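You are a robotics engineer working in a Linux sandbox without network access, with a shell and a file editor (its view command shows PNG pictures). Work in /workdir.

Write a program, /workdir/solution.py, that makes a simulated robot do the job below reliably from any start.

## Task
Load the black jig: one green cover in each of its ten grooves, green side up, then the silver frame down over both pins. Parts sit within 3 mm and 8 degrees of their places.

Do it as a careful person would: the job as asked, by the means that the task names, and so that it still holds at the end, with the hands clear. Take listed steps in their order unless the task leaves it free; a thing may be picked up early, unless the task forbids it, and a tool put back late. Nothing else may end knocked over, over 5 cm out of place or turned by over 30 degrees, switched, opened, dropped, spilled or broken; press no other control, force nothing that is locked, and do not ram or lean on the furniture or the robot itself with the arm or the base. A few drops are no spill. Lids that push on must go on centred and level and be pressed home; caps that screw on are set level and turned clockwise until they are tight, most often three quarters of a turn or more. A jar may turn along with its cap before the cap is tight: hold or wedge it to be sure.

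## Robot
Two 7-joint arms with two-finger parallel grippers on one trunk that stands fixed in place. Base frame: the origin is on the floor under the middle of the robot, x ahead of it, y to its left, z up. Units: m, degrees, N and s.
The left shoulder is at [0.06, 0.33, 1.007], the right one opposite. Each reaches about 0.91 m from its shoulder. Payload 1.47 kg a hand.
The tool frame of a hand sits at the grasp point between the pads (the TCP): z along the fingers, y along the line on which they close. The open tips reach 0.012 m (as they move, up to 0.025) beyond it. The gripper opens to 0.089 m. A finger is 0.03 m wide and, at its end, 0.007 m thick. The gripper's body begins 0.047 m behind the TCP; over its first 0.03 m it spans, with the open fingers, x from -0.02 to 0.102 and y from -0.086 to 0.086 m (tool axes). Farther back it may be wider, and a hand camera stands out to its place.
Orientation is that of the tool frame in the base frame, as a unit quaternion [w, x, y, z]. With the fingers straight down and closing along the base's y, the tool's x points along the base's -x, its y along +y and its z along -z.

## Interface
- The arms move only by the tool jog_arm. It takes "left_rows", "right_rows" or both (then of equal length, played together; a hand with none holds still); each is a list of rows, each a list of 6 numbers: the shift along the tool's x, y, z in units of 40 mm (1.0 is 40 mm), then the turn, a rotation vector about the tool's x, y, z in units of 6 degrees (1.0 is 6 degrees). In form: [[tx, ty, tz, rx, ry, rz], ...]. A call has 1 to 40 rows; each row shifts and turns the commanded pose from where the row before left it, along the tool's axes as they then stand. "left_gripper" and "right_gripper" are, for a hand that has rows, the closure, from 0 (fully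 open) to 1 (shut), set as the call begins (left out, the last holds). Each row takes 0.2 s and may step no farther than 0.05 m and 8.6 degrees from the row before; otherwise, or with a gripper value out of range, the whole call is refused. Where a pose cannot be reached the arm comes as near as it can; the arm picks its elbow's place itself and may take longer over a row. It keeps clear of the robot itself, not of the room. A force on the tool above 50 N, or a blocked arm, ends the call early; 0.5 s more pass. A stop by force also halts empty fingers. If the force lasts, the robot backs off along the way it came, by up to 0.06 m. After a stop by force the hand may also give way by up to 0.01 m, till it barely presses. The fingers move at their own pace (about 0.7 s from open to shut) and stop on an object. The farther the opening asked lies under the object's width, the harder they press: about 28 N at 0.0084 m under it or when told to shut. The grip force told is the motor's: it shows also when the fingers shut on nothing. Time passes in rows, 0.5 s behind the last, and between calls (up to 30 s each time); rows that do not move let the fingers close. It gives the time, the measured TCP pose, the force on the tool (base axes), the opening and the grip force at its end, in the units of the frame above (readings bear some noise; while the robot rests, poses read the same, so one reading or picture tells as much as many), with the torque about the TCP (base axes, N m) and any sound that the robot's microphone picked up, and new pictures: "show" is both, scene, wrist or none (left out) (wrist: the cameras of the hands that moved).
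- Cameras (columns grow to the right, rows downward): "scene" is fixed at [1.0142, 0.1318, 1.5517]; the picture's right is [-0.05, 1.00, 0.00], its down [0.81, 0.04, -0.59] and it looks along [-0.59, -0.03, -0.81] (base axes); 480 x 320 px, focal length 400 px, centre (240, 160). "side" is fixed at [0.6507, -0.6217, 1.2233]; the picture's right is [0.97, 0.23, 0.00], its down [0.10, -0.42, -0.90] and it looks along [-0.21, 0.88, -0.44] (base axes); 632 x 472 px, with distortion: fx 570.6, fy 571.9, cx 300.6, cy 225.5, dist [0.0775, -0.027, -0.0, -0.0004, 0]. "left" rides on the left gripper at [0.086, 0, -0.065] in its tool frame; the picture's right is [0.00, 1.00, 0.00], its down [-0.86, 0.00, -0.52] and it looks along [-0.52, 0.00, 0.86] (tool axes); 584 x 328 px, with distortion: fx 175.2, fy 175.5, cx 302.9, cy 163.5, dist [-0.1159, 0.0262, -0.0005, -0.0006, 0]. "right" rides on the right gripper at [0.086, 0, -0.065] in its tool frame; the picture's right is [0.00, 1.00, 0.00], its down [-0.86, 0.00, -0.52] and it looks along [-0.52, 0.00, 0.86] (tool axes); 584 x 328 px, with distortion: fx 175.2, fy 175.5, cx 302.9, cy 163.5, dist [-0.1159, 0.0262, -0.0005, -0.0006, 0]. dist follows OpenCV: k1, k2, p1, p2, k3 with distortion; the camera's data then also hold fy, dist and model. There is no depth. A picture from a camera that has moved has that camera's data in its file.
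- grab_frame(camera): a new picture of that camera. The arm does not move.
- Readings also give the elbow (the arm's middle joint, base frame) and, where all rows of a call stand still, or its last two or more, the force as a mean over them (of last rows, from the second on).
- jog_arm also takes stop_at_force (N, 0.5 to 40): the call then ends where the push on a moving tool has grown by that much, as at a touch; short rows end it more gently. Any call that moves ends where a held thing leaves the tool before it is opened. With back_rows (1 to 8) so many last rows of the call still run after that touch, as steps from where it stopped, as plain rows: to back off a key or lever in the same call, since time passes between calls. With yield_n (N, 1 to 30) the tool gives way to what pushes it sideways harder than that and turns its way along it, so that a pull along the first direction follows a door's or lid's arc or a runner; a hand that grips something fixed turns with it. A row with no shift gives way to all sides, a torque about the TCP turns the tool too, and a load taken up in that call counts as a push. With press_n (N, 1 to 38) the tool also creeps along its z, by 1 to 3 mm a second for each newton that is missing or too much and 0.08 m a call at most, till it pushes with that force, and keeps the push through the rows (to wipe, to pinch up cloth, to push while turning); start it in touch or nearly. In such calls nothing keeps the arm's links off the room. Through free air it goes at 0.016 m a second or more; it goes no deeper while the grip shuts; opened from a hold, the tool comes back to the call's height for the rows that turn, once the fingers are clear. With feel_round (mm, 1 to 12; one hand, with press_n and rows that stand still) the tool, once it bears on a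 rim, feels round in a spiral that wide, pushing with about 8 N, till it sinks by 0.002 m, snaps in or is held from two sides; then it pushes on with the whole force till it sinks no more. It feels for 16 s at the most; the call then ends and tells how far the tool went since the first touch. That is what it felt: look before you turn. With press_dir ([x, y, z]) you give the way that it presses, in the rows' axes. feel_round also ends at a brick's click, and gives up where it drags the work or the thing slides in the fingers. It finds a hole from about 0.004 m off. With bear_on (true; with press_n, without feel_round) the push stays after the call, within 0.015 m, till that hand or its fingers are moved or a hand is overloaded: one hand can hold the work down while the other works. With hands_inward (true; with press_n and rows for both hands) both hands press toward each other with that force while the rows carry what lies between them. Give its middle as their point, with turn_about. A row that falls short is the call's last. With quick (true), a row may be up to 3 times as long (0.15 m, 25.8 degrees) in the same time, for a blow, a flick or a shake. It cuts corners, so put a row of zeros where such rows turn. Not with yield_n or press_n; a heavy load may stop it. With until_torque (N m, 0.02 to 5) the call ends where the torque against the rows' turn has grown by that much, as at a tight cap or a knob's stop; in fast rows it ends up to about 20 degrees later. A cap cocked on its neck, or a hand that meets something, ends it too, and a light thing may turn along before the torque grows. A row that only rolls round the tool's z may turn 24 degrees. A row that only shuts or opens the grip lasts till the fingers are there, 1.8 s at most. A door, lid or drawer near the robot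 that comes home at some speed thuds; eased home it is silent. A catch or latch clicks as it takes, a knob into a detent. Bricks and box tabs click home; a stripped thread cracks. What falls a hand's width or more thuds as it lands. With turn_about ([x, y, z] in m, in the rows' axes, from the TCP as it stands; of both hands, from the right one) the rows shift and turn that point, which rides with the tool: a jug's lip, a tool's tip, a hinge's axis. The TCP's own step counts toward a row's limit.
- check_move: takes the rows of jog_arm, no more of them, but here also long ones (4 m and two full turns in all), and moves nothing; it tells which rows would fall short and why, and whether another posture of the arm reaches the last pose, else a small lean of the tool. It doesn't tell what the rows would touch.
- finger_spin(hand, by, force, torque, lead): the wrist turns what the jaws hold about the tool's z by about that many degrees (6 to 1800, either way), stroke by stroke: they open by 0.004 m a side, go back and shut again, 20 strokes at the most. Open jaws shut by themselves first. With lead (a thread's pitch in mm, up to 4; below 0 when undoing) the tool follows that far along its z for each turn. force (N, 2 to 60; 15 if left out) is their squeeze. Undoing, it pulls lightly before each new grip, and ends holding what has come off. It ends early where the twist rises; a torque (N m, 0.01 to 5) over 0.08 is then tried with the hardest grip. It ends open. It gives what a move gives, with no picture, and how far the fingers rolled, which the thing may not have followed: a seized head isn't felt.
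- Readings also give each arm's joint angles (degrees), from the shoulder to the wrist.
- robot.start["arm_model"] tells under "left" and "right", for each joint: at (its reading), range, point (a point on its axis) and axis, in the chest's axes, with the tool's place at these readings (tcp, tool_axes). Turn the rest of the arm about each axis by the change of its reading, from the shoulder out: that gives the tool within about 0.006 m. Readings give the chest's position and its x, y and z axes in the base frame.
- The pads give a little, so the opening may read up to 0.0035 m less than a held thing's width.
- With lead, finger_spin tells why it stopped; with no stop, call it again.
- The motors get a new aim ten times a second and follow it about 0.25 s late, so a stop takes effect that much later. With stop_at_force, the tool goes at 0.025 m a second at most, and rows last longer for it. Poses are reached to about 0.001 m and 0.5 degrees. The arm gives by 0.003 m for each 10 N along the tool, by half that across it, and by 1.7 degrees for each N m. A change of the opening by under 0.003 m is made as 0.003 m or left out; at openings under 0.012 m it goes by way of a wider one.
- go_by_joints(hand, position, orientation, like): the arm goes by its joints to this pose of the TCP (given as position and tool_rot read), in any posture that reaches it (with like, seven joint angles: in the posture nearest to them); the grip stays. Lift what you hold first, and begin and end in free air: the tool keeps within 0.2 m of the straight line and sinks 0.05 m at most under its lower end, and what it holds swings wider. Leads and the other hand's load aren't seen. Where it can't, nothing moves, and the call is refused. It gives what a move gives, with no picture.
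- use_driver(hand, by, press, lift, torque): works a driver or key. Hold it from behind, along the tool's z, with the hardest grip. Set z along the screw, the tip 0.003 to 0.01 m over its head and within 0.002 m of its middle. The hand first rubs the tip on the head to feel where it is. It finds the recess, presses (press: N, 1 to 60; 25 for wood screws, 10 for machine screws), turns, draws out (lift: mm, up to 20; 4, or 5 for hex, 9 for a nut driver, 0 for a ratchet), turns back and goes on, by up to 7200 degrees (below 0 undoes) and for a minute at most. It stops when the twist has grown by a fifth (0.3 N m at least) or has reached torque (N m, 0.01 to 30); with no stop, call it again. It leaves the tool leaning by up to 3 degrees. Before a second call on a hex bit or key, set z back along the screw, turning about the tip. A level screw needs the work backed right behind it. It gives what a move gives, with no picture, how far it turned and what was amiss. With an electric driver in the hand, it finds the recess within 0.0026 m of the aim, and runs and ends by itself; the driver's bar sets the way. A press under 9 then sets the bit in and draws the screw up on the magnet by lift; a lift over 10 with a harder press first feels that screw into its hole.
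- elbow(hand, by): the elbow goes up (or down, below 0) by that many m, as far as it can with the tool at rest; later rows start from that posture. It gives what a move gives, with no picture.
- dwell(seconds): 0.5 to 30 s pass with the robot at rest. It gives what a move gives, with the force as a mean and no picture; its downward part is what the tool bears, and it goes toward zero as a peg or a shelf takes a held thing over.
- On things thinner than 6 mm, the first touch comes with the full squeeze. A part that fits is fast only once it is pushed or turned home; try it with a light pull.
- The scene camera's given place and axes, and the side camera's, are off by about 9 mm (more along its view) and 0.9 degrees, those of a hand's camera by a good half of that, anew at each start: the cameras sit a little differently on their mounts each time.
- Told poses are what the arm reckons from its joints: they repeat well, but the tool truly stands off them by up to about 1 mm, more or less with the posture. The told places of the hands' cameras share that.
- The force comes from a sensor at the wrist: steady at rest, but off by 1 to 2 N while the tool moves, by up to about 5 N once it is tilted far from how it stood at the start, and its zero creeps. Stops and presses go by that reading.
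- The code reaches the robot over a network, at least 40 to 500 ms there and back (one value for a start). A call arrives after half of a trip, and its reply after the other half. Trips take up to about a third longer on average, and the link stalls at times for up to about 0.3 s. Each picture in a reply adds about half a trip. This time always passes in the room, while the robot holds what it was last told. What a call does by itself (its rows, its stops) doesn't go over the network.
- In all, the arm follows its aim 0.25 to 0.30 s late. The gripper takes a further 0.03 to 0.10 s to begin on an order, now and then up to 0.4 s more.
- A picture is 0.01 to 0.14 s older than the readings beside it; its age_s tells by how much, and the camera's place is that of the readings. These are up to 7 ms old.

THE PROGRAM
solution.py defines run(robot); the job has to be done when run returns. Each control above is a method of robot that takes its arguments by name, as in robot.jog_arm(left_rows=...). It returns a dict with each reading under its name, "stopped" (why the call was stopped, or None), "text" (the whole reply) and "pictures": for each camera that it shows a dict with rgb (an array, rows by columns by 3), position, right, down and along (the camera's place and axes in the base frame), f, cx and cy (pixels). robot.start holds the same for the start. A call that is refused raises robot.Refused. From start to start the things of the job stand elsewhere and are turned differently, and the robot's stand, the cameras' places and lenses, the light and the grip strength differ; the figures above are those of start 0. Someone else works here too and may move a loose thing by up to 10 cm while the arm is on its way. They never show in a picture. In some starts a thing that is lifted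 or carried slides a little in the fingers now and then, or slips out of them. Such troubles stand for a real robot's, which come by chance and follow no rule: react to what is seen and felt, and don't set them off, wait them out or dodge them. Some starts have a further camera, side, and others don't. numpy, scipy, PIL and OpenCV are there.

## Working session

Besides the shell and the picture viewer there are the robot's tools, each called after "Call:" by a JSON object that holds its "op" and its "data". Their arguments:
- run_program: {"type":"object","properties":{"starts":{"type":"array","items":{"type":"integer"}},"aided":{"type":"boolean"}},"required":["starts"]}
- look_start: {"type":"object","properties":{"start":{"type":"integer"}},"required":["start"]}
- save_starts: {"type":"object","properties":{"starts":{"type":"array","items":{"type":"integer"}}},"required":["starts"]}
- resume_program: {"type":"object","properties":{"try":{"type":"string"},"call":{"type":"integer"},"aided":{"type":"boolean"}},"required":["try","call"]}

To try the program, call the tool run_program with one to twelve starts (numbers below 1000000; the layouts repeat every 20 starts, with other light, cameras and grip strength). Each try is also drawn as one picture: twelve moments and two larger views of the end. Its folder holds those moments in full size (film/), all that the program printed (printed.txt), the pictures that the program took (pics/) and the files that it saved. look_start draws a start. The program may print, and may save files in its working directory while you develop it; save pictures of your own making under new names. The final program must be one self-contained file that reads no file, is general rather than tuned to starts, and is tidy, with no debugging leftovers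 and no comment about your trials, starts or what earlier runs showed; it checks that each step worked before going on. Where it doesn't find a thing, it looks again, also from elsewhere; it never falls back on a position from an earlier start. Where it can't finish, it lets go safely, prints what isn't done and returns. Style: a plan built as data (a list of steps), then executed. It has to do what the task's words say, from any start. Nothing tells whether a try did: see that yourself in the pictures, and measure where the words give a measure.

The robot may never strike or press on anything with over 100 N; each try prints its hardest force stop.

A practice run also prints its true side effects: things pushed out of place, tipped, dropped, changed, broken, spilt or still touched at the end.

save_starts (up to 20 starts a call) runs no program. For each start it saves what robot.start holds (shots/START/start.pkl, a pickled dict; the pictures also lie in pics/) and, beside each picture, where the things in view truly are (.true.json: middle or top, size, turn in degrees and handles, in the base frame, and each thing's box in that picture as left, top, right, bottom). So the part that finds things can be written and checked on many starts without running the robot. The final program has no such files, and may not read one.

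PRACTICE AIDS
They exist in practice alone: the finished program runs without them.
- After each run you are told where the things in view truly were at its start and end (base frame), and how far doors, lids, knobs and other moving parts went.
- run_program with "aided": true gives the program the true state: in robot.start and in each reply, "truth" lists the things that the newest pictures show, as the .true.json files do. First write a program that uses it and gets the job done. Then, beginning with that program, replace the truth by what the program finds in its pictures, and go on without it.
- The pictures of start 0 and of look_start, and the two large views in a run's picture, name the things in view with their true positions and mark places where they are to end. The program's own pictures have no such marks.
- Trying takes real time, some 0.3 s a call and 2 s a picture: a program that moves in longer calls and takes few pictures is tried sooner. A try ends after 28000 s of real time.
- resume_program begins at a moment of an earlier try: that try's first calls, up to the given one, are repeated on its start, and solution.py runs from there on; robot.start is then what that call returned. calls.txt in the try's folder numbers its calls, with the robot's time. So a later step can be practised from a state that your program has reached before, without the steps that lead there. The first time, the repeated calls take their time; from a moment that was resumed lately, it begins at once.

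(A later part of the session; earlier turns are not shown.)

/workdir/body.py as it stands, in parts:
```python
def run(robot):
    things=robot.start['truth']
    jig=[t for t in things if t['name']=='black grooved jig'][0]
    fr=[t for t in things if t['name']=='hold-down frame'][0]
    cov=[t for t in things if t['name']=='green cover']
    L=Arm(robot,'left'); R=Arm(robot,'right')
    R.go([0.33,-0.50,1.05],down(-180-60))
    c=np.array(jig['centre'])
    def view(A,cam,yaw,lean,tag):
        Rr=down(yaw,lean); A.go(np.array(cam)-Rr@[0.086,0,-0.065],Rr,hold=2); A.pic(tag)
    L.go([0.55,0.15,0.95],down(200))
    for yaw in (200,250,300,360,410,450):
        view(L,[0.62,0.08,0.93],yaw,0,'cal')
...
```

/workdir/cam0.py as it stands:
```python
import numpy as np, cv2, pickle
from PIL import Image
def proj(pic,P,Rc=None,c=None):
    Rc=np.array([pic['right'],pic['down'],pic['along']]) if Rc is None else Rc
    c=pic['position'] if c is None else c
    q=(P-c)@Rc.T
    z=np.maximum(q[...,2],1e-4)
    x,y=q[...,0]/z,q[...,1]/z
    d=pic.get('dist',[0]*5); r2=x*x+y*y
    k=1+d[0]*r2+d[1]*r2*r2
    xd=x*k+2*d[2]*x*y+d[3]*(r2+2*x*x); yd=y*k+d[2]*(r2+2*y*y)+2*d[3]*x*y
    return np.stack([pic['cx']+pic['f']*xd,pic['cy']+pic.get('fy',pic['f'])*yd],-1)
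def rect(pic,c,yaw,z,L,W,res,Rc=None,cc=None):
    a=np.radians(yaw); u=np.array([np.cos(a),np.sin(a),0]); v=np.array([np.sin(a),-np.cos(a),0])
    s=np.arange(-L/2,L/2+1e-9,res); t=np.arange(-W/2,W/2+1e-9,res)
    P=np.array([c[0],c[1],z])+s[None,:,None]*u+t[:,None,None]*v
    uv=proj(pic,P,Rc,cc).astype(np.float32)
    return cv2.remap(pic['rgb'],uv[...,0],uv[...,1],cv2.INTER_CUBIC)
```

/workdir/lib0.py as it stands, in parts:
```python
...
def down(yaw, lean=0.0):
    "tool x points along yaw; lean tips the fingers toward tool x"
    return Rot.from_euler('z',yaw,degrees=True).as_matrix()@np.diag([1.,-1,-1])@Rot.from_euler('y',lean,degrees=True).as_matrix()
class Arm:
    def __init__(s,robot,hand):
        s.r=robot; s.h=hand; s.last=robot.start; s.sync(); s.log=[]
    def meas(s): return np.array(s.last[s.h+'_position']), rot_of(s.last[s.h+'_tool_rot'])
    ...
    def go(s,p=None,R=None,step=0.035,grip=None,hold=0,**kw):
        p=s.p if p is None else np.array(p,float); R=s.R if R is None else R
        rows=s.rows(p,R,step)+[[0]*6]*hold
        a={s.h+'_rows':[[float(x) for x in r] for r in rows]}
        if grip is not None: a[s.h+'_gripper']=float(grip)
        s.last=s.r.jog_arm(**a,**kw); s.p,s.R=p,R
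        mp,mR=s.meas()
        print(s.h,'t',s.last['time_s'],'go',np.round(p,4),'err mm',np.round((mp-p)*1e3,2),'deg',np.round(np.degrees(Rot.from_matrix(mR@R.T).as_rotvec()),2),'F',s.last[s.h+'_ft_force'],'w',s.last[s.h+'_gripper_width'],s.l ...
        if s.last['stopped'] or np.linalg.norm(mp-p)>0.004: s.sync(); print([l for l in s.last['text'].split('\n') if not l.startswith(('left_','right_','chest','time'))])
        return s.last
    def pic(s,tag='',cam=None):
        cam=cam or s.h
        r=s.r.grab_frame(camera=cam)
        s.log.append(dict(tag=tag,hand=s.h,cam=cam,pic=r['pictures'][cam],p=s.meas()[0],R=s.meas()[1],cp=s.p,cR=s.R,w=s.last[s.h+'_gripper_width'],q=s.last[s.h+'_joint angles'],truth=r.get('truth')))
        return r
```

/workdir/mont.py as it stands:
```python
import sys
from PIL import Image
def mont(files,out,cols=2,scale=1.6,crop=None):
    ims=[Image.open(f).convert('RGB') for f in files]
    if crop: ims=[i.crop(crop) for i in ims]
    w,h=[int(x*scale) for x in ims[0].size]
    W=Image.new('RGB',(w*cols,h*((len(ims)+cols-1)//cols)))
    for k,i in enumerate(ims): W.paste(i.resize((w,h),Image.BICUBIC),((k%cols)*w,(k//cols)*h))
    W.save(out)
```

View /workdir/pics/m.png

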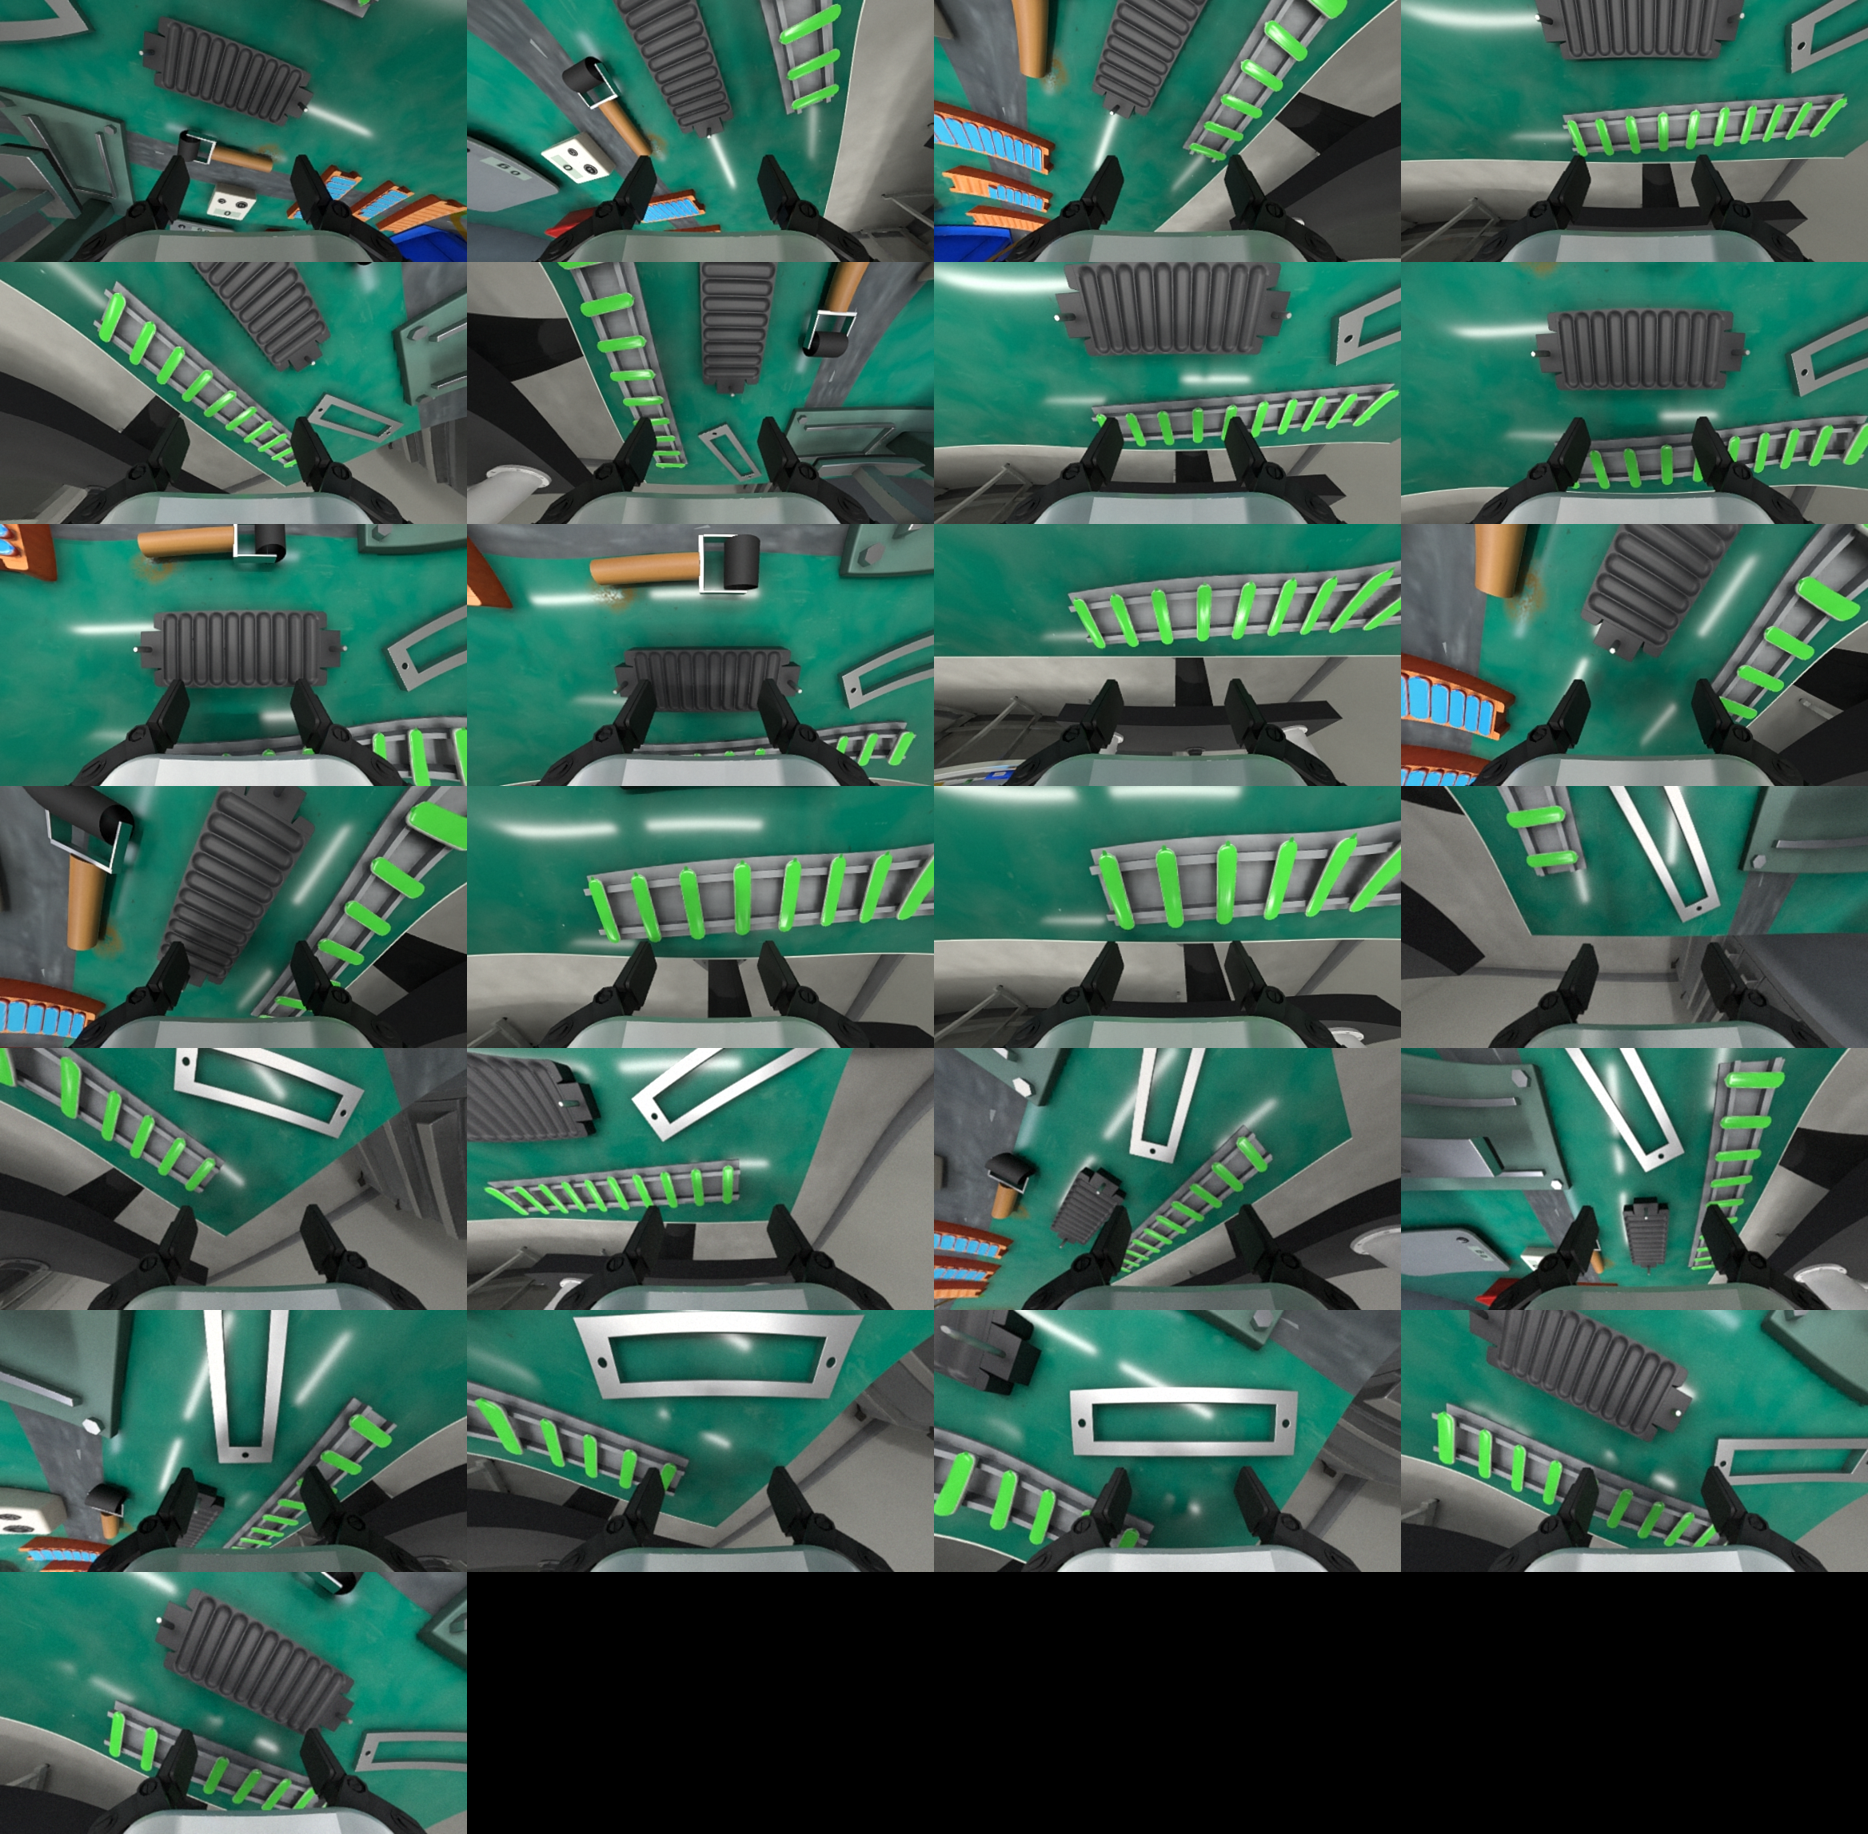

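```bash
cd /workdir; cat > ba0.py <<'E'
import numpy as np, cv2, pickle
from scipy.spatial.transform import Rotation as Rot
from scipy.optimize import least_squares
from scipy.ndimage import map_coordinates
from cam0 import *
def seg(a,b,step=0.003):
    a,b=np.array(a,float),np.array(b,float); n=max(2,int(np.linalg.norm(b-a)/step)); t=(np.arange(n)+.5)/n
    d=(b-a)/np.linalg.norm(b-a); return np.c_[a+t[:,None]*(b-a),np.tile([d[1],-d[0]],(n,1))]
def arc(c,r,a0,a1,n,sign=1):
    a=np.radians(np.linspace(a0,a1,n)); N=np.c_[np.cos(a),np.sin(a)]; return np.c_[c+r*N,sign*N]
def sym(parts):
    q=np.vstack([np.c_[p,np.full(len(p),k)] for k,p in enumerate(parts)])
    return np.vstack([q*[sx,sy,sx,sy,1] for sx in(1,-1) for sy in(1,-1)])
JIG=sym([seg((0.079,0.036),(0,0.036)),seg((0.084,0.024),(0.084,0.032)),seg((0.096,0.018),(0.088,0.018)),seg((0.098,0),(0.098,0.016))])
FRAME=sym([seg((0.096,0.028),(0,0.028)),seg((0.098,0),(0.098,0.026)),seg((0,0.016),(0.074,0.016)),seg((0.076,0.014),(0.076,0)),arc(np.array([0.087,0]),0.0035,15,165,6,-1)])
COVER=sym([seg((0.024,0.0062),(0,0.0062)),arc(np.array([0.0245,0]),0.0062,25,85,4)])
MOD={'jig':(JIG,0.775),'frame':(FRAME,0.768),'cover':(COVER,0.775)}
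def chan(rgb,kind):
    R,G,B=[rgb[...,i].astype(np.float32) for i in range(3)]
    return {'jig':R-0.6*G,'frame':R-0.3*G,'cover':G-B}[kind]
MOUNT=np.array([[0,1,0],[-0.856,0,-0.517],[-0.517,0,0.856]]); MOUNT/=np.linalg.norm(MOUNT,axis=1)[:,None]
def campose(l,e,src):
    p=l['pic']
    if src=='cam': Rc=np.array([p['right'],p['down'],p['along']]); c=p['position']; Rt=Rc.T@MOUNT
    else:
        Rt,t=(l['R'],l['p']) if src=='tcp' else (l['cR'],l['cp'])
        if src=='mix': Rt=np.array([p['right'],p['down'],p['along']]).T@MOUNT; t=l['p']
        c=t+Rt@[0.086,0,-0.065]
    return MOUNT@(Rt@Rot.from_rotvec(e[3:6]).as_matrix()).T, c+Rt@e[:3]
def pts(kind,pose,dims,dz=0):
    M,z=MOD[kind]; a=pose[2]; Rz=np.array([[np.cos(a),-np.sin(a)],[np.sin(a),np.cos(a)]])
    xy=M[:,:2]+M[:,2:4]*dims[M[:,4].astype(int)][:,None]
    if kind=='frame': xy=xy+(M[:,4:5]==4)*np.sign(M[:,:1])*[[dims[5],0]]
    return np.c_[xy@Rz.T+pose[:2],np.full(len(M),z+dz)],np.c_[M[:,2:4]@Rz.T,np.zeros(len(M))]
def search(img,uv,n,rad):
    t=np.arange(-rad-1,rad+1.01,0.25)
    xy=uv[:,None]+t[None,:,None]*n[:,None]
    v=cv2.remap(img,xy[...,0].astype(np.float32),xy[...,1].astype(np.float32),cv2.INTER_CUBIC)
    g=v[:,:-6]-v[:,6:]; tt=t[3:-3]
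    k=np.argmax(g*np.exp(-0.5*(tt/rad)**2),1); k=np.clip(k,1,len(tt)-2); i=np.arange(len(k))
    a,b,c=g[i,k-1],g[i,k],g[i,k+1]
    off=np.clip(0.5*(a-c)/np.minimum(a-2*b+c,-1e-6),-1,1)
    return tt[k]+0.25*off,b
def visible(uv):
    u,v=uv.T
    return (u>4)&(u<579)&(v>4)&(v<270)&~((v>178)&(np.abs(np.abs(u-298)-85)<30+(v-178)*0.7))
def run(log,src,free_dims=True,verbose=True,per_view=False):
    objs={}
    for l in log:
        l['objs']=[]
        for t in l['truth']:
            kind={'black grooved jig':'jig','hold-down frame':'frame','green cover':'cover'}.get(t['name'])
            if kind:
                key=(kind,round(t['centre'][0]/0.004),round(t['centre'][1]/0.004))
                objs.setdefault(key,[t['centre'][0],t['centre'][1],np.radians(t['yaw'])]); l['objs'].append(key)
    keys=list(objs); hands=sorted({l['hand'] for l in log})
    x=np.r_[np.zeros(6*len(hands)),np.zeros(18+3),np.concatenate([objs[k] for k in keys])]
    o=6*len(hands); KI={'jig':0,'frame':1,'cover':2}
    def parts(x,l,key):
        h=hands.index(l['hand']); ki=KI[key[0]]; i=o+21+3*keys.index(key)
        return campose(l,x[6*h:6*h+6],src),pts(key[0],x[i:i+3],x[o+6*ki:o+6*ki+6],x[o+18+ki])
    for rad in (10,8,5,3,2,2):
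        obs=[]
        for l in log:
            for key in l['objs']:
                (Rc,c),(P,N)=parts(x,l,key)
                uv=proj(l['pic'],P,Rc,c); n=proj(l['pic'],P+1e-4*N,Rc,c)-uv
                T=proj(l['pic'],P+1e-4*np.c_[-N[:,1],N[:,0],N[:,2]],Rc,c)-uv
                n2=np.c_[T[:,1],-T[:,0]]; n2*=np.sign((n2*n).sum(1))[:,None]; n=n2/np.linalg.norm(n2,axis=1)[:,None]
                d=P-c; ok=visible(uv)&(d@Rc[2]>0.02)&(np.hypot(d[:,0],d[:,1])<(1.0 if key[0]=='cover' else 1.6)*-d[:,2])
                if ok.sum()<8: continue
                s,g=search(chan(l['pic']['rgb'],key[0]),uv,n,rad); ok&=g>8
                obs.append((l,key,ok,uv[ok]+s[ok,None]*n[ok],n[ok]))
        def res(x,split=False):
            out=[]
            for l,key,ok,q,n in obs:
                (Rc,c),(P,N)=parts(x,l,key)
                out.append(((proj(l['pic'],P[ok],Rc,c)-q)*n).sum(1))
            if split: return out
            return np.concatenate(out+[x[o:o+21]/(0.002 if (free_dims and rad<6) else 1e-6)])
        r=least_squares(res,x,loss='soft_l1' if rad>4 else 'cauchy',f_scale=0.5,x_scale=1e-3,max_nfev=8); x=r.x
    if verbose:
        rr=res(x,True); print(src,'median abs px',np.median(np.abs(np.concatenate(rr))).round(3))
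        for h in range(len(hands)): print(hands[h],np.round(x[6*h:6*h+3]*1e3,2),np.round(np.degrees(x[6*h+3:6*h+6]),2))
        print('dims',np.round(x[o:o+18].reshape(3,6)*1e3,2).tolist(),'dz',np.round(x[o+18:o+21]*1e3,2))
        for k in keys:
            i=o+21+3*keys.index(k)
            if k[0]!='cover': print(k,np.round((x[i:i+2]-objs[k][:2])*1e3,2),np.round(np.degrees(x[i+2]-objs[k][2]),2))
    return x,obs,res
if __name__=='__main__':
    log=pickle.load(open('runs/004_start2/log.pkl','rb'))
    for src in ('cam','tcp','mix'):
        run([l for l in log if l['hand']=='left'],src)
        run([l for l in log if l['hand']=='right'],src)
E
time python3 ba0.py
```

```text
cam median abs px 0.189
left [ 0.11  2.96 -6.82] [0.01 0.06 0.29]
dims [[0.13, -0.07, -0.3, -0.13, -0.0, 0.0], [0.01, -1.03, 0.03, -0.92, -0.04, -0.07], [0.11, -0.31, 0.0, 0.0, -0.0, -0.0]] dz [ 0.3  -0.44  1.04]
('jig', 162, 20) [ 0.8  -0.53] 0.03
('frame', 168, -45) [1.11 0.78] -0.06
('jig', 162, 16) [0.38 0.21] 0.07
cam median abs px 0.169
right [-0.1  -4.38 -4.34] [ 0.03 -0.06  0.54]
dims [[0.31, 0.02, 0.04, -0.05, 0.0, -0.0], [-0.05, 0.3, -0.03, -1.9, 0.01, 1.03], [0.19, 0.02, 0.0, -0.0, -0.0, -0.0]] dz [ 1.31  0.57 -0.01]
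('jig', 162, 16) [-0.14 -2.3 ] 0.32
('frame', 168, -45) [ 0.43 -2.21] -0.48
tcp median abs px 0.188
left [ 0.16  3.17 -6.15] [0.06 0.18 0.38]
dims [[0.24, 0.08, -0.17, 0.11, -0.0, -0.0], [0.01, -0.36, -0.01, -2.9, -0.01, 0.62], [0.1, -0.31, 0.0, 0.0, -0.0, 0.0]] dz [ 0.36 -0.31  1.69]
('jig', 162, 20) [ 0.19 -0.43] -0.06
('frame', 168, -45) [0.31 0.25] -0.44
('jig', 162, 16) [-0.43  0.1 ] 0.14
tcp median abs px 0.165
right [ 0.59 -4.65 -4.13] [-0.02 -0.14  0.55]
dims [[0.38, 0.15, 0.08, 0.09, -0.0, -0.0], [-0.08, 0.01, 0.0, -1.63, 0.01, 0.76], [0.17, -0.06, -0.0, 0.0, 0.0, -0.0]] dz [0.87 0.24 0.32]
('jig', 162, 16) [-0.1  -0.81] 0.43
('frame', 168, -45) [ 0.45 -0.58] -0.46
mix median abs px 0.187
left [ 0.26  3.13 -5.9 ] [0.07 0.13 0.35]
dims [[0.25, 0.09, -0.15, 0.1, -0.0, 0.0], [0.1, -2.27, -0.08, -7.06, -0.05, -1.3], [0.11, -0.31, 0.0, -0.0, 0.0, -0.0]] dz [ 0.21 -1.05  1.34]
('jig', 162, 20) [ 0.28 -0.46] -0.08
('frame', 168, -45) [-0.78  1.07] -0.46
('jig', 162, 16) [-0.34  0.13] 0.19
mix median abs px 0.168
right [ 0.57 -4.88 -4.04] [-0.09 -0.14  0.47]
dims [[0.42, 0.25, 0.05, 0.13, -0.0, -0.0], [-0.09, -0.02, 0.02, -1.6, 0.02, 0.72], [0.19, -0.02, 0.0, -0.0, 0.0, 0.0]] dz [ 0.65  0.35 -0.34]
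('jig', 162, 16) [-0.05 -0.86] 0.37
('frame', 168, -45) [ 0.57 -0.74] -0.42
real	1m1.217s
user	1m8.509s
sys	0m1.004s
```

```bash
cd /workdir; python3 - <<'E'
from ba0 import *
log=pickle.load(open('runs/004_start2/log.pkl','rb'))
eL=np.r_[np.array([0.16,3.17,-6.15])*1e-3,np.radians([0.06,0.18,0.38])]
eR=np.r_[np.array([0.59,-4.65,-4.13])*1e-3,np.radians([-0.02,-0.14,0.55])]
def tick(im):
    for k in range(0,im.shape[1],80): im[:14,k]=255; im[-14:,k]=255
    for k in range(0,im.shape[0],80): im[k,:14]=255; im[k,-14:]=255
    return im
a=tick(np.clip(rect(log[8]['pic'],[0.6502,0.0796],90,0.775,0.22,0.08,0.000125,*campose(log[8],eL,'tcp'))*1.8,0,255).astype(np.uint8))
b=tick(rect(log[22]['pic'],[0.6744,-0.1806],-60.46,0.768,0.22,0.08,0.000125,*campose(log[22],eR,'tcp')))
c=tick(rect(log[14]['pic'],[0.512,0.131],97,0.776,0.22,0.08,0.000125,*campose(log[14],eL,'tcp')))
Image.fromarray(np.vstack([a,b,c])).save('pics/m.png')
E
```

```text
(no output)
```

View /workdir/pics/m.png

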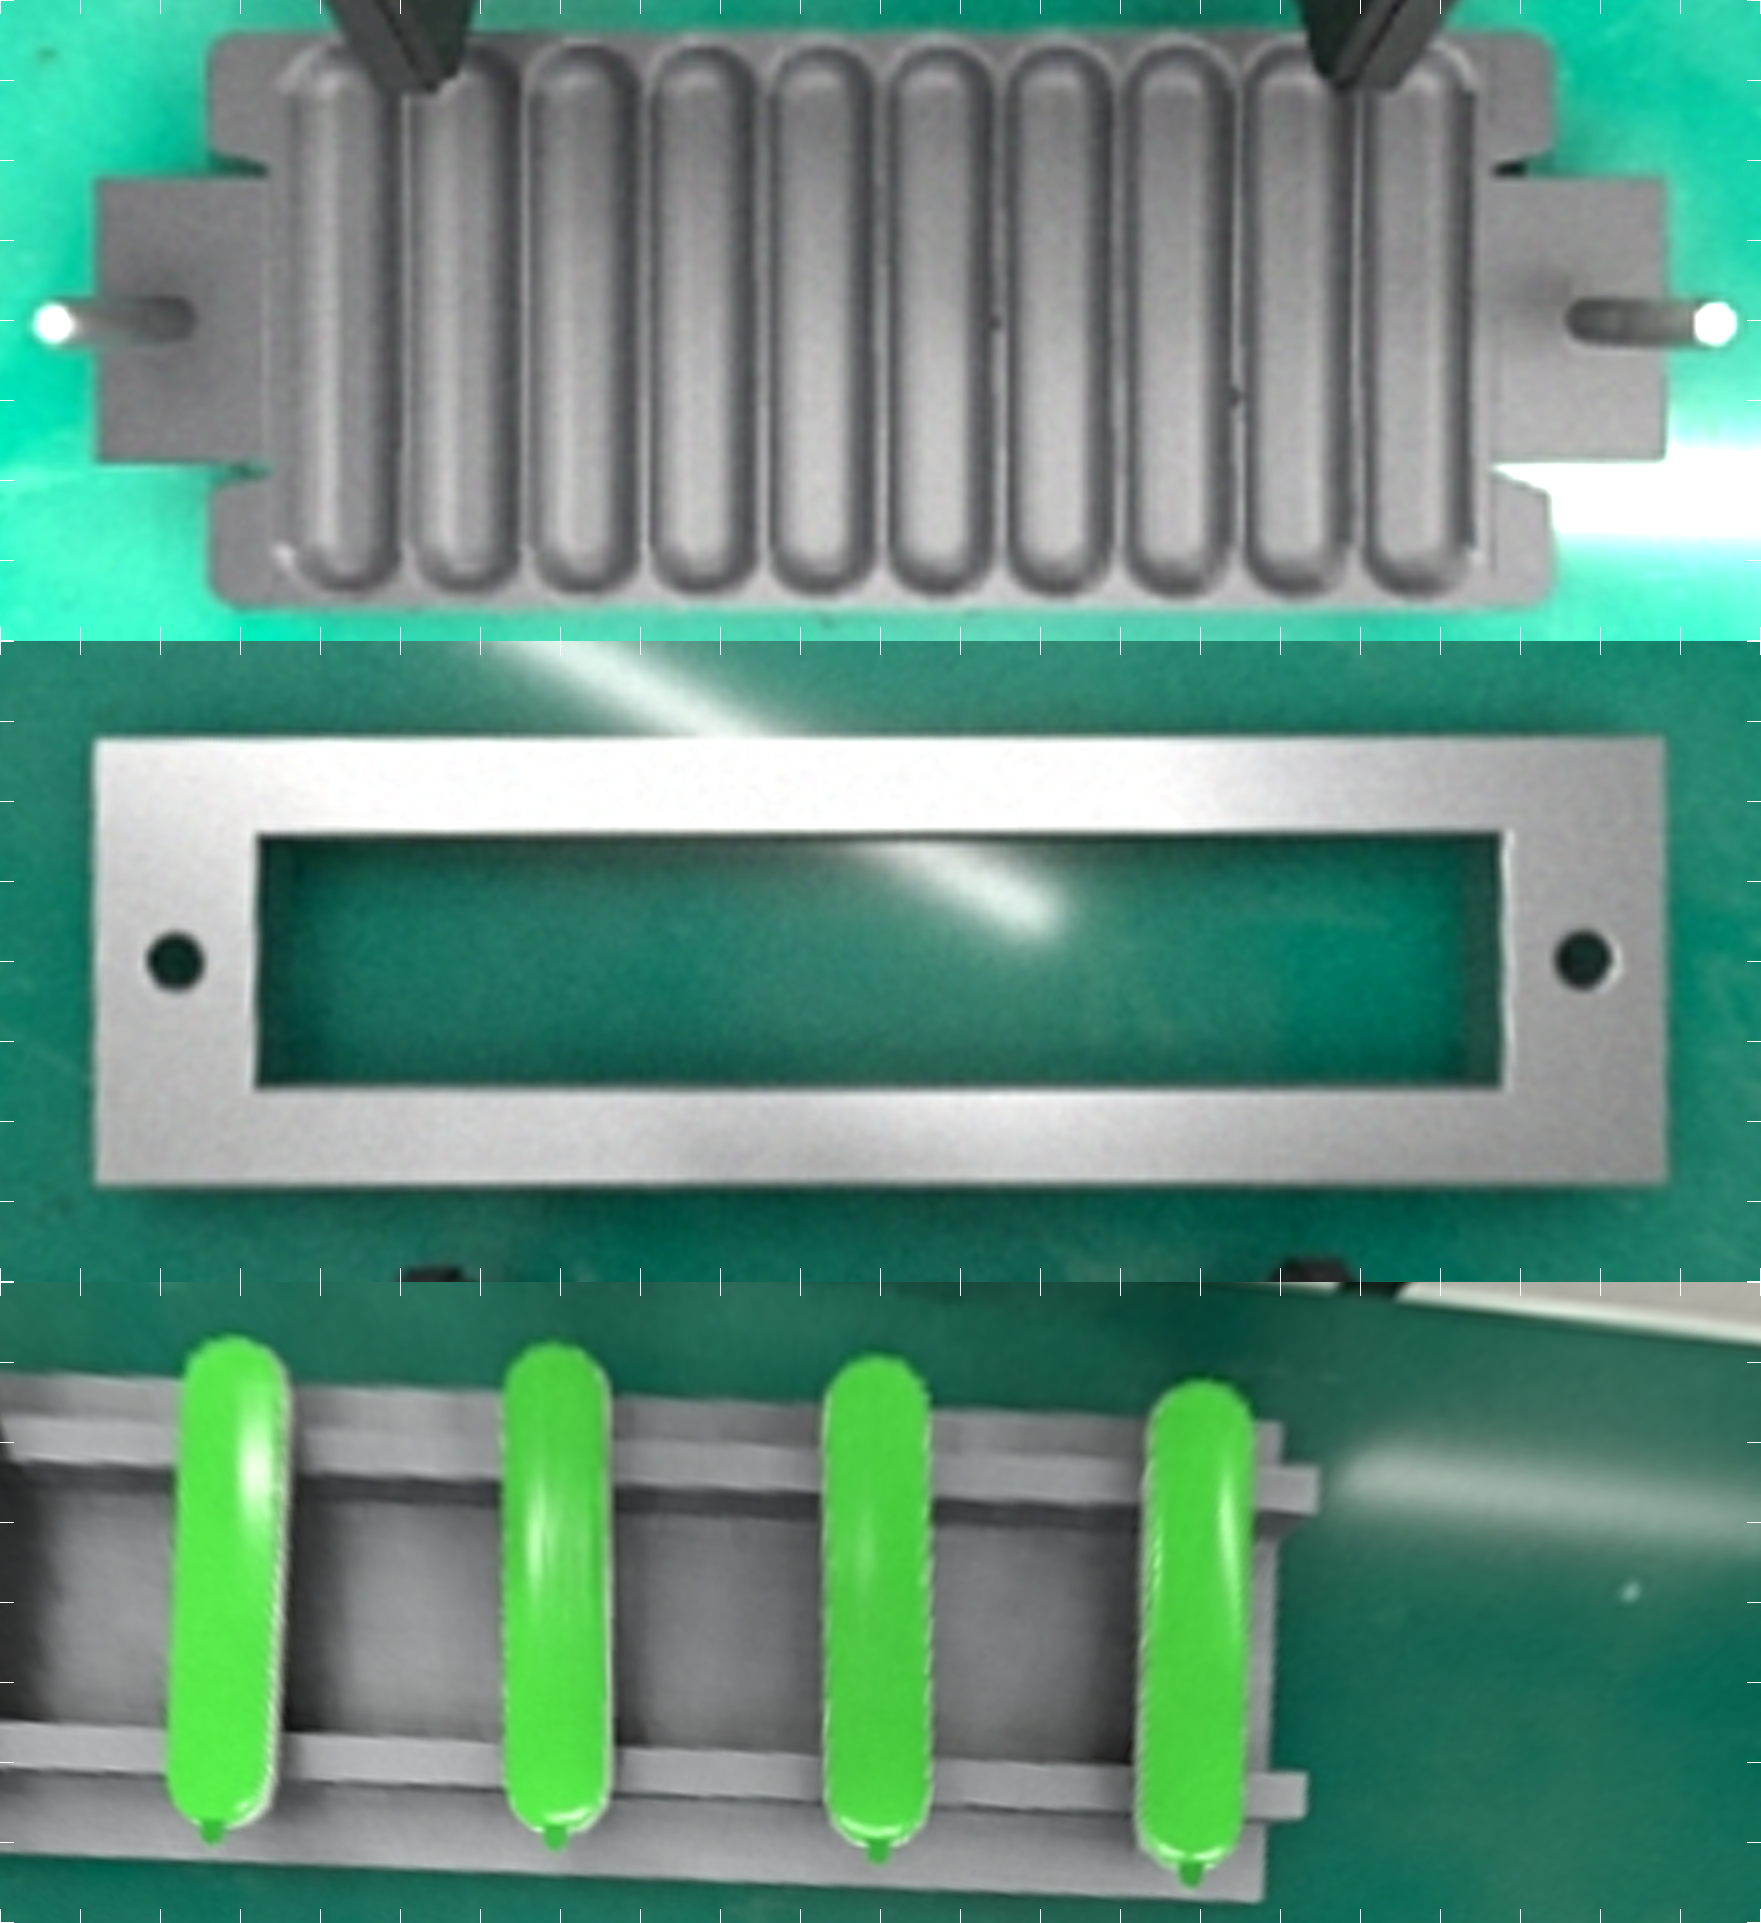

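```bash
cd /workdir; sed -i "s/^        print(s.h,'t'/        if s.verbose or s.last['stopped']: print(s.h,'t'/; s/s.log=\[\]$/s.log=[]; s.verbose=False/; s/s.sync(); print(\[l for.*$/s.sync()/" lib0.py
cat > body.py <<'E'
def tr(r,name,near):
    ts=[t for t in r['truth'] if name in t['name']]
    t=min(ts,key=lambda t:np.linalg.norm(np.array(t['centre'][:2])-near[:2])); return t['centre'],t['yaw'],t['tilt'],t['foot_top_z']
def run(robot):
    things=robot.start['truth']
    jig=[t for t in things if t['name']=='black grooved jig'][0]
    cov=[t for t in things if t['name']=='green cover']
    L=Arm(robot,'left'); R=Arm(robot,'right')
    R.go([0.33,-0.50,1.05],down(-180-60))
    L.go([0.55,0.15,0.95],down(200)); L.go([0.55,0.15,0.9],down(330))
    def at(c,yaw,lean,z):
        Rr=down(yaw,lean); a=np.radians(yaw)
        u=np.array([np.cos(a),np.sin(a),0])
        corner=Rr@[-0.015,0,0.0255]
        back=0.015 if lean==0 else 0.006
        return np.array([c[0],c[1],z])-back*u-corner,Rr
    def fine(p,Rr,**k):
        L.go(p,Rr,hold=2,**k); 
    tests=[(0,0.7725,None),(0,0.7735,0.7785),(0,0.7745,0.7785),(12,0.7725,0.7785),(12,0.7735,0.7785),(20,0.7725,0.7785),(12,0.772,None),(12,0.7745,None)]
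    for k,(lean,zp,zr) in enumerate(tests):
        c=np.array(cov[k]['centre']); yaw=cov[k]['yaw']
        L.go(*at(c,yaw,lean,0.81),grip=0.74)
        L.go(*at(c,yaw,lean,zp),step=0.015,hold=2); e0=L.meas()[0]-L.p
        L.go(grip=0.9,hold=4); w=L.last['left_gripper_width'],L.last['left_grasp_force'],L.last['left_ft_force']
        L.go(*at(c,yaw,lean,0.81),step=0.015,hold=2); r=L.pic('held')
        print(k,lean,zp,'pick err',np.round(e0*1e3,1),w,'held',L.last['left_gripper_width'],tr(r,'green',c))
        g=np.array([0.65,0.08+(4.5-k)*0.0148])
        L.go(*at(g,0,lean,0.81))
        L.go(*at(g,0,lean,0.782),step=0.015,hold=2); r=L.pic('over'); print('   over',np.round((L.meas()[0]-L.p)*1e3,1),tr(r,'green',g))
        if zr is None:
            L.go(*at(g,0,lean,0.770),step=0.0005,stop_at_force=2)
            print('   touch at tip z',L.meas()[0][2]-at(g,0,lean,0)[0][2]); r=L.pic('touch'); print('   ',tr(r,'green',g))
            L.go(L.p+[0,0,0.001],hold=2)
        else: L.go(*at(g,0,lean,zr),hold=2)
        L.go(grip=0.8,hold=4); r=L.pic('released')
        L.go(*at(g,0,lean,0.81),hold=2); r=L.pic('after'); print('   want',g,'placed',tr(r,'green',g),tr(r,'jig',g))
    L.pic('s','side')
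    pickle.dump(L.log+R.log,open('log.pkl','wb'))
E
cat lib0.py body.py > solution.py
```

```text
(no output)
```

Call:
{"op": "run_program", "data": {"starts": [2], "aided": true}}

```text
start 2: the program ran to its end; ended at 169 s after 114 calls; force stops 0; side effects: none; picture: runs/005_start2/film.png
truly, at the start (base frame, m): black grooved jig middle [0.65, 0.08, 0.777], turned -90.0 degrees; green cover middle [0.51, 0.171, 0.774], turned 5.0 degrees; green cover middle [0.512, 0.131, 0.774], turned 7.0 degrees; green cover middle [0.515, 0.091, 0.774], turned 7.0 degrees; green cover middle [0.52, 0.05, 0.774], turned 5.0 degrees; green cover middle [0.523, 0.01, 0.774], turned 3.0 degrees; green cover middle [0.527, -0.03, 0.774], turned 5.0 degrees; green cover middle [0.53, -0.07, 0.774], turned 8.0 degrees; green cover middle [0.533, -0.109, 0.774], turned 5.0 degrees; green cover middle [0.537, -0.149, 0.774], turned 3.0 degrees; green cover middle [0.541, -0.189, 0.774], turned 3.0 degrees; hold-down frame middle [0.674, -0.18, 0.764], turned -60.0 degrees; ribbed cover rest middle [0.525, -0.01, 0.766], turned -85.0 degrees; press lever middle [0.859, -0.17, 1.078], turned to -0.0 degrees (shut 0.0, open 80.0)
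truly, at the end (base frame, m): black grooved jig middle [0.65, 0.084, 0.777], turned -90.0 degrees; green cover middle [0.65, 0.151, 0.776], turned 0.0 degrees; green cover middle [0.649, 0.136, 0.776], turned 0.0 degrees; green cover middle [0.515, 0.091, 0.774], turned 7.0 degrees; green cover middle [0.65, 0.106, 0.776], turned 0.0 degrees; green cover middle [0.65, 0.091, 0.776], turned 0.0 degrees; green cover middle [0.65, 0.079, 0.777], turned 0.0 degrees; green cover middle [0.651, 0.061, 0.776], turned 0.0 degrees; green cover middle [0.651, 0.044, 0.777], turned 0.0 degrees; green cover middle [0.537, -0.149, 0.774], turned 3.0 degrees; green cover middle [0.541, -0.189, 0.774], turned 3.0 degrees; hold-down frame middle [0.674, -0.18, 0.764], turned -60.0 degrees; roller wheel middle [0.76, 0.05, 0.775], turned to 0.4 degrees (shut 0.0, open 360.0); hand roller middle [0.76, 0.112, 0.772], turned -90.0 degrees; ribbed cover rest middle [0.525, -0.01, 0.766], turned -85.0 degrees; clear key middle [0.86, 0.128, 0.786], slid to -0.0 (shut 0.0, open 0.002)
truly, parts that move: press lever turns from 0 (shut) to 80 (open) degrees: -0 at the start, -0 to -0 on the way, -0 at the end; roller wheel turns from 0 (shut) to 360 (open) degrees: 0.4 at the start, 0.4 to 0.4 on the way, 0.4 at the end; clear key slides from 0 (shut) to 2 (open) mm: -0 at the start, -0 to -0 on the way, -0 at the end; press ram slides from 0 (shut) to 28 (open) mm: 0 at the start, 0 to 0 on the way, 0 at the end
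.777], -90.0, 0, [0.76, 0.795])
3 12 0.7725 pick err [0.2 0.8 0.3] (0.0132, 16.7, [0.3, 0.1, 0.1]) held 0.0132 ([0.519, 0.051, 0.811], 4.0, 0, [0.809, 0.814])
   over [ 0.1 -0.1 -0.5] ([0.65, 0.102, 0.784], -1.0, 0, [0.781, 0.786])
   want [0.65   0.1022] placed ([0.65, 0.105, 0.776], 0.0, 12, [0.773, 0.78]) ([0.65, 0.084, 0.777], -90.0, 0, [0.76, 0.795])
4 12 0.7735 pick err [ 0.   0.3 -0.7] (0.0132, 18.7, [0.2, 0.0, 0.0]) held 0.0132 ([0.523, 0.01, 0.811], 2.0, 1, [0.809, 0.814])
   over [0.4 0.4 0. ] ([0.65, 0.088, 0.784], -1.0, 1, [0.781, 0.786])
   want [0.65   0.0874] placed ([0.65, 0.089, 0.777], 0.0, 23, [0.772, 0.782]) ([0.65, 0.084, 0.777], -90.0, 0, [0.76, 0.795])
5 20 0.7725 pick err [ 0.3  0.7 -0.9] (0.0132, 15.8, [0.0, 0.1, 0.1]) held 0.0132 ([0.527, -0.029, 0.812], 5.0, 0, [0.81, 0.815])
   over [ 0.2  0.6 -0.2] ([0.65, 0.073, 0.785], 0.0, 1, [0.782, 0.787])
   want [0.65   0.0726] placed ([0.65, 0.076, 0.776], 0.0, 0, [0.773, 0.778]) ([0.65, 0.084, 0.777], -90.0, 0, [0.76, 0.795])
6 12 0.772 pick err [-0.   0.1 -0.4] (0.0132, 18.6, [0.0, 0.1, -0.1]) held 0.0132 ([0.53, -0.07, 0.812], 8.0, 1, [0.81, 0.815])
   over [ 0.4 -0.2  0.1] ([0.651, 0.058, 0.785], 0.0, 1, [0.783, 0.788])
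left t 140.8 go [0.6534 0.0578 0.7981] err mm [0.63 0.4  5.64] deg [ 0.47  0.07 -0.07] F [0.0, -0.1, 0.7] w 0.0132 18.5 [59.1, 48.6, -42.2, 90.6, 35.5, 44.0, 6.1] stopped in row 18 (left hand): the force on the tool changed by as much as was asked; the commanded pose now lies on the row's line, as far along as the tool got
   touch at tip z 0.7756385608190215
    ([0.651, 0.058, 0.779], 0.0, 1, [0.776, 0.781])
   want [0.65   0.0578] placed ([0.651, 0.06, 0.776], 0.0, 13, [0.773, 0.78]) ([0.65, 0.084, 0.777], -90.0, 0, [0.76, 0.795])
7 12 0.7745 pick err [-0.3  0.2  0.1] (0.0125, 16.2, [0.0, 0.2, -0.2]) held 0.0125 ([0.534, -0.109, 0.81], 5.0, 3, [0.808, 0.813])
   over [ 0.  -0.3 -0.5] ([0.651, 0.043, 0.782], 0.0, 3, [0.779, 0.785])
left t 162.5 go [0.6534 0.043  0.7981] err mm [-0.27 -0.3   8.44] deg [-0.14 -0.17  0.22] F [0.2, -0.1, 0.3] w 0.0125 15.1 [59.3, 48.8, -41.4, 89.3, 35.0, 44.1, 7.9] stopped in row 10 (left hand): the force on the tool changed by as much as was asked; the commanded pose now lies on the row's line, as far along as the tool got
   touch at tip z 0.7784385608190215
    ([0.651, 0.043, 0.778], 0.0, 3, [0.776, 0.781])
   want [0.65  0.043] placed ([0.651, 0.044, 0.777], 0.0, 24, [0.772, 0.782]) ([0.65, 0.084, 0.777], -90.0, 0, [0.76, 0.795])
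```

```bash
cd /workdir; cut -c1-200 runs/005_start2/printed.txt | head -14 ; python3 - <<'E'
from cam0 import *
from mont import *
log=pickle.load(open('runs/005_start2/log.pkl','rb'))
for i,l in enumerate(log): Image.fromarray(l['pic']['rgb']).save(f'pics/t{i}.png')
print([(i,l['tag']) for i,l in enumerate(log)])
mont([f'pics/t{i}.png' for i in [0,1,2,3,4,5,6,7,8,13,14,len(log)-2]],'pics/m.png',4,2.2,(200,100,410,280))
E
```

```text
0 0 0.7725 pick err [ 0.1 -0.2  0.7] (0.0132, 16.4, [0.1, -0.1, 0.2]) held 0.0132 ([0.51, 0.171, 0.812], 5.0, 1, [0.81, 0.815])
   over [-0.5 -1.   0.7] ([0.65, 0.146, 0.784], 0.0, 1, [0.782, 0.787])
left t 23.9 go [0.65   0.1466 0.7955] err mm [ 0.1 -0.4 12.5] deg [-0.34 -0.11  0.  ] F [0.0, -1.2, 0.5] w 0.0127 16.7 [49.2, 47.7, -43.0, 87.6, 36.3, 59.1, -3.4] stopped in row 4 (left hand): the for
   touch at tip z 0.7825000000000001
    ([0.65, 0.146, 0.784], 0.0, 1, [0.781, 0.787])
   want [0.65   0.1466] placed ([0.65, 0.151, 0.776], 0.0, 0, [0.773, 0.778]) ([0.65, 0.084, 0.777], -90.0, 0, [0.76, 0.795])
1 0 0.7735 pick err [0.7 0.3 0.5] (0.0125, 16.8, [0.1, 0.1, 0.1]) held 0.0125 ([0.512, 0.131, 0.811], 7.0, 1, [0.809, 0.814])
   over [-0.6  0.4  0.3] ([0.649, 0.132, 0.783], 0.0, 1, [0.78, 0.785])
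   want [0.65   0.1318] placed ([0.649, 0.136, 0.776], 0.0, 0, [0.773, 0.778]) ([0.65, 0.084, 0.777], -90.0, 0, [0.76, 0.795])
2 0 0.7745 pick err [0.7 0.4 0.7] (0.0084, 0.1, [0.6, 0.2, 3.7]) held 0.0088 ([0.515, 0.091, 0.774], 7.0, 0, [0.772, 0.777])
   over [-0.5 -0.7  0.8] ([0.649, 0.136, 0.776], 0.0, 0, [0.773, 0.778])
   want [0.65  0.117] placed ([0.649, 0.136, 0.776], 0.0, 0, [0.773, 0.778]) ([0.65, 0.084, 0.777], -90.0, 0, [0.76, 0.795])
3 12 0.7725 pick err [0.2 0.8 0.3] (0.0132, 16.7, [0.3, 0.1, 0.1]) held 0.0132 ([0.519, 0.051, 0.811], 4.0, 0, [0.809, 0.814])
   over [ 0.1 -0.1 -0.5] ([0.65, 0.102, 0.784], -1.0, 0, [0.781, 0.786])
[(0, 'held'), (1, 'over'), (2, 'touch'), (3, 'released'), (4, 'after'), (5, 'held'), (6, 'over'), (7, 'released'), (8, 'after'), (9, 'held'), (10, 'over'), (11, 'released'), (12, 'after'), (13, 'held'), (14, 'over'), (15, 'released'), (16, 'after'), (17, 'held'), (18, 'over'), (19, 'released'), (20, 'after'), (21, 'held'), (22, 'over'), (23, 'released'), (24, 'after'), (25, 'held'), (26, 'over'), (27, 'touch'), (28, 'released'), (29, 'after'), (30, 'held'), (31, 'over'), (32, 'touch'), (33, 'released'), (34, 'after'), (35, 's')]
```

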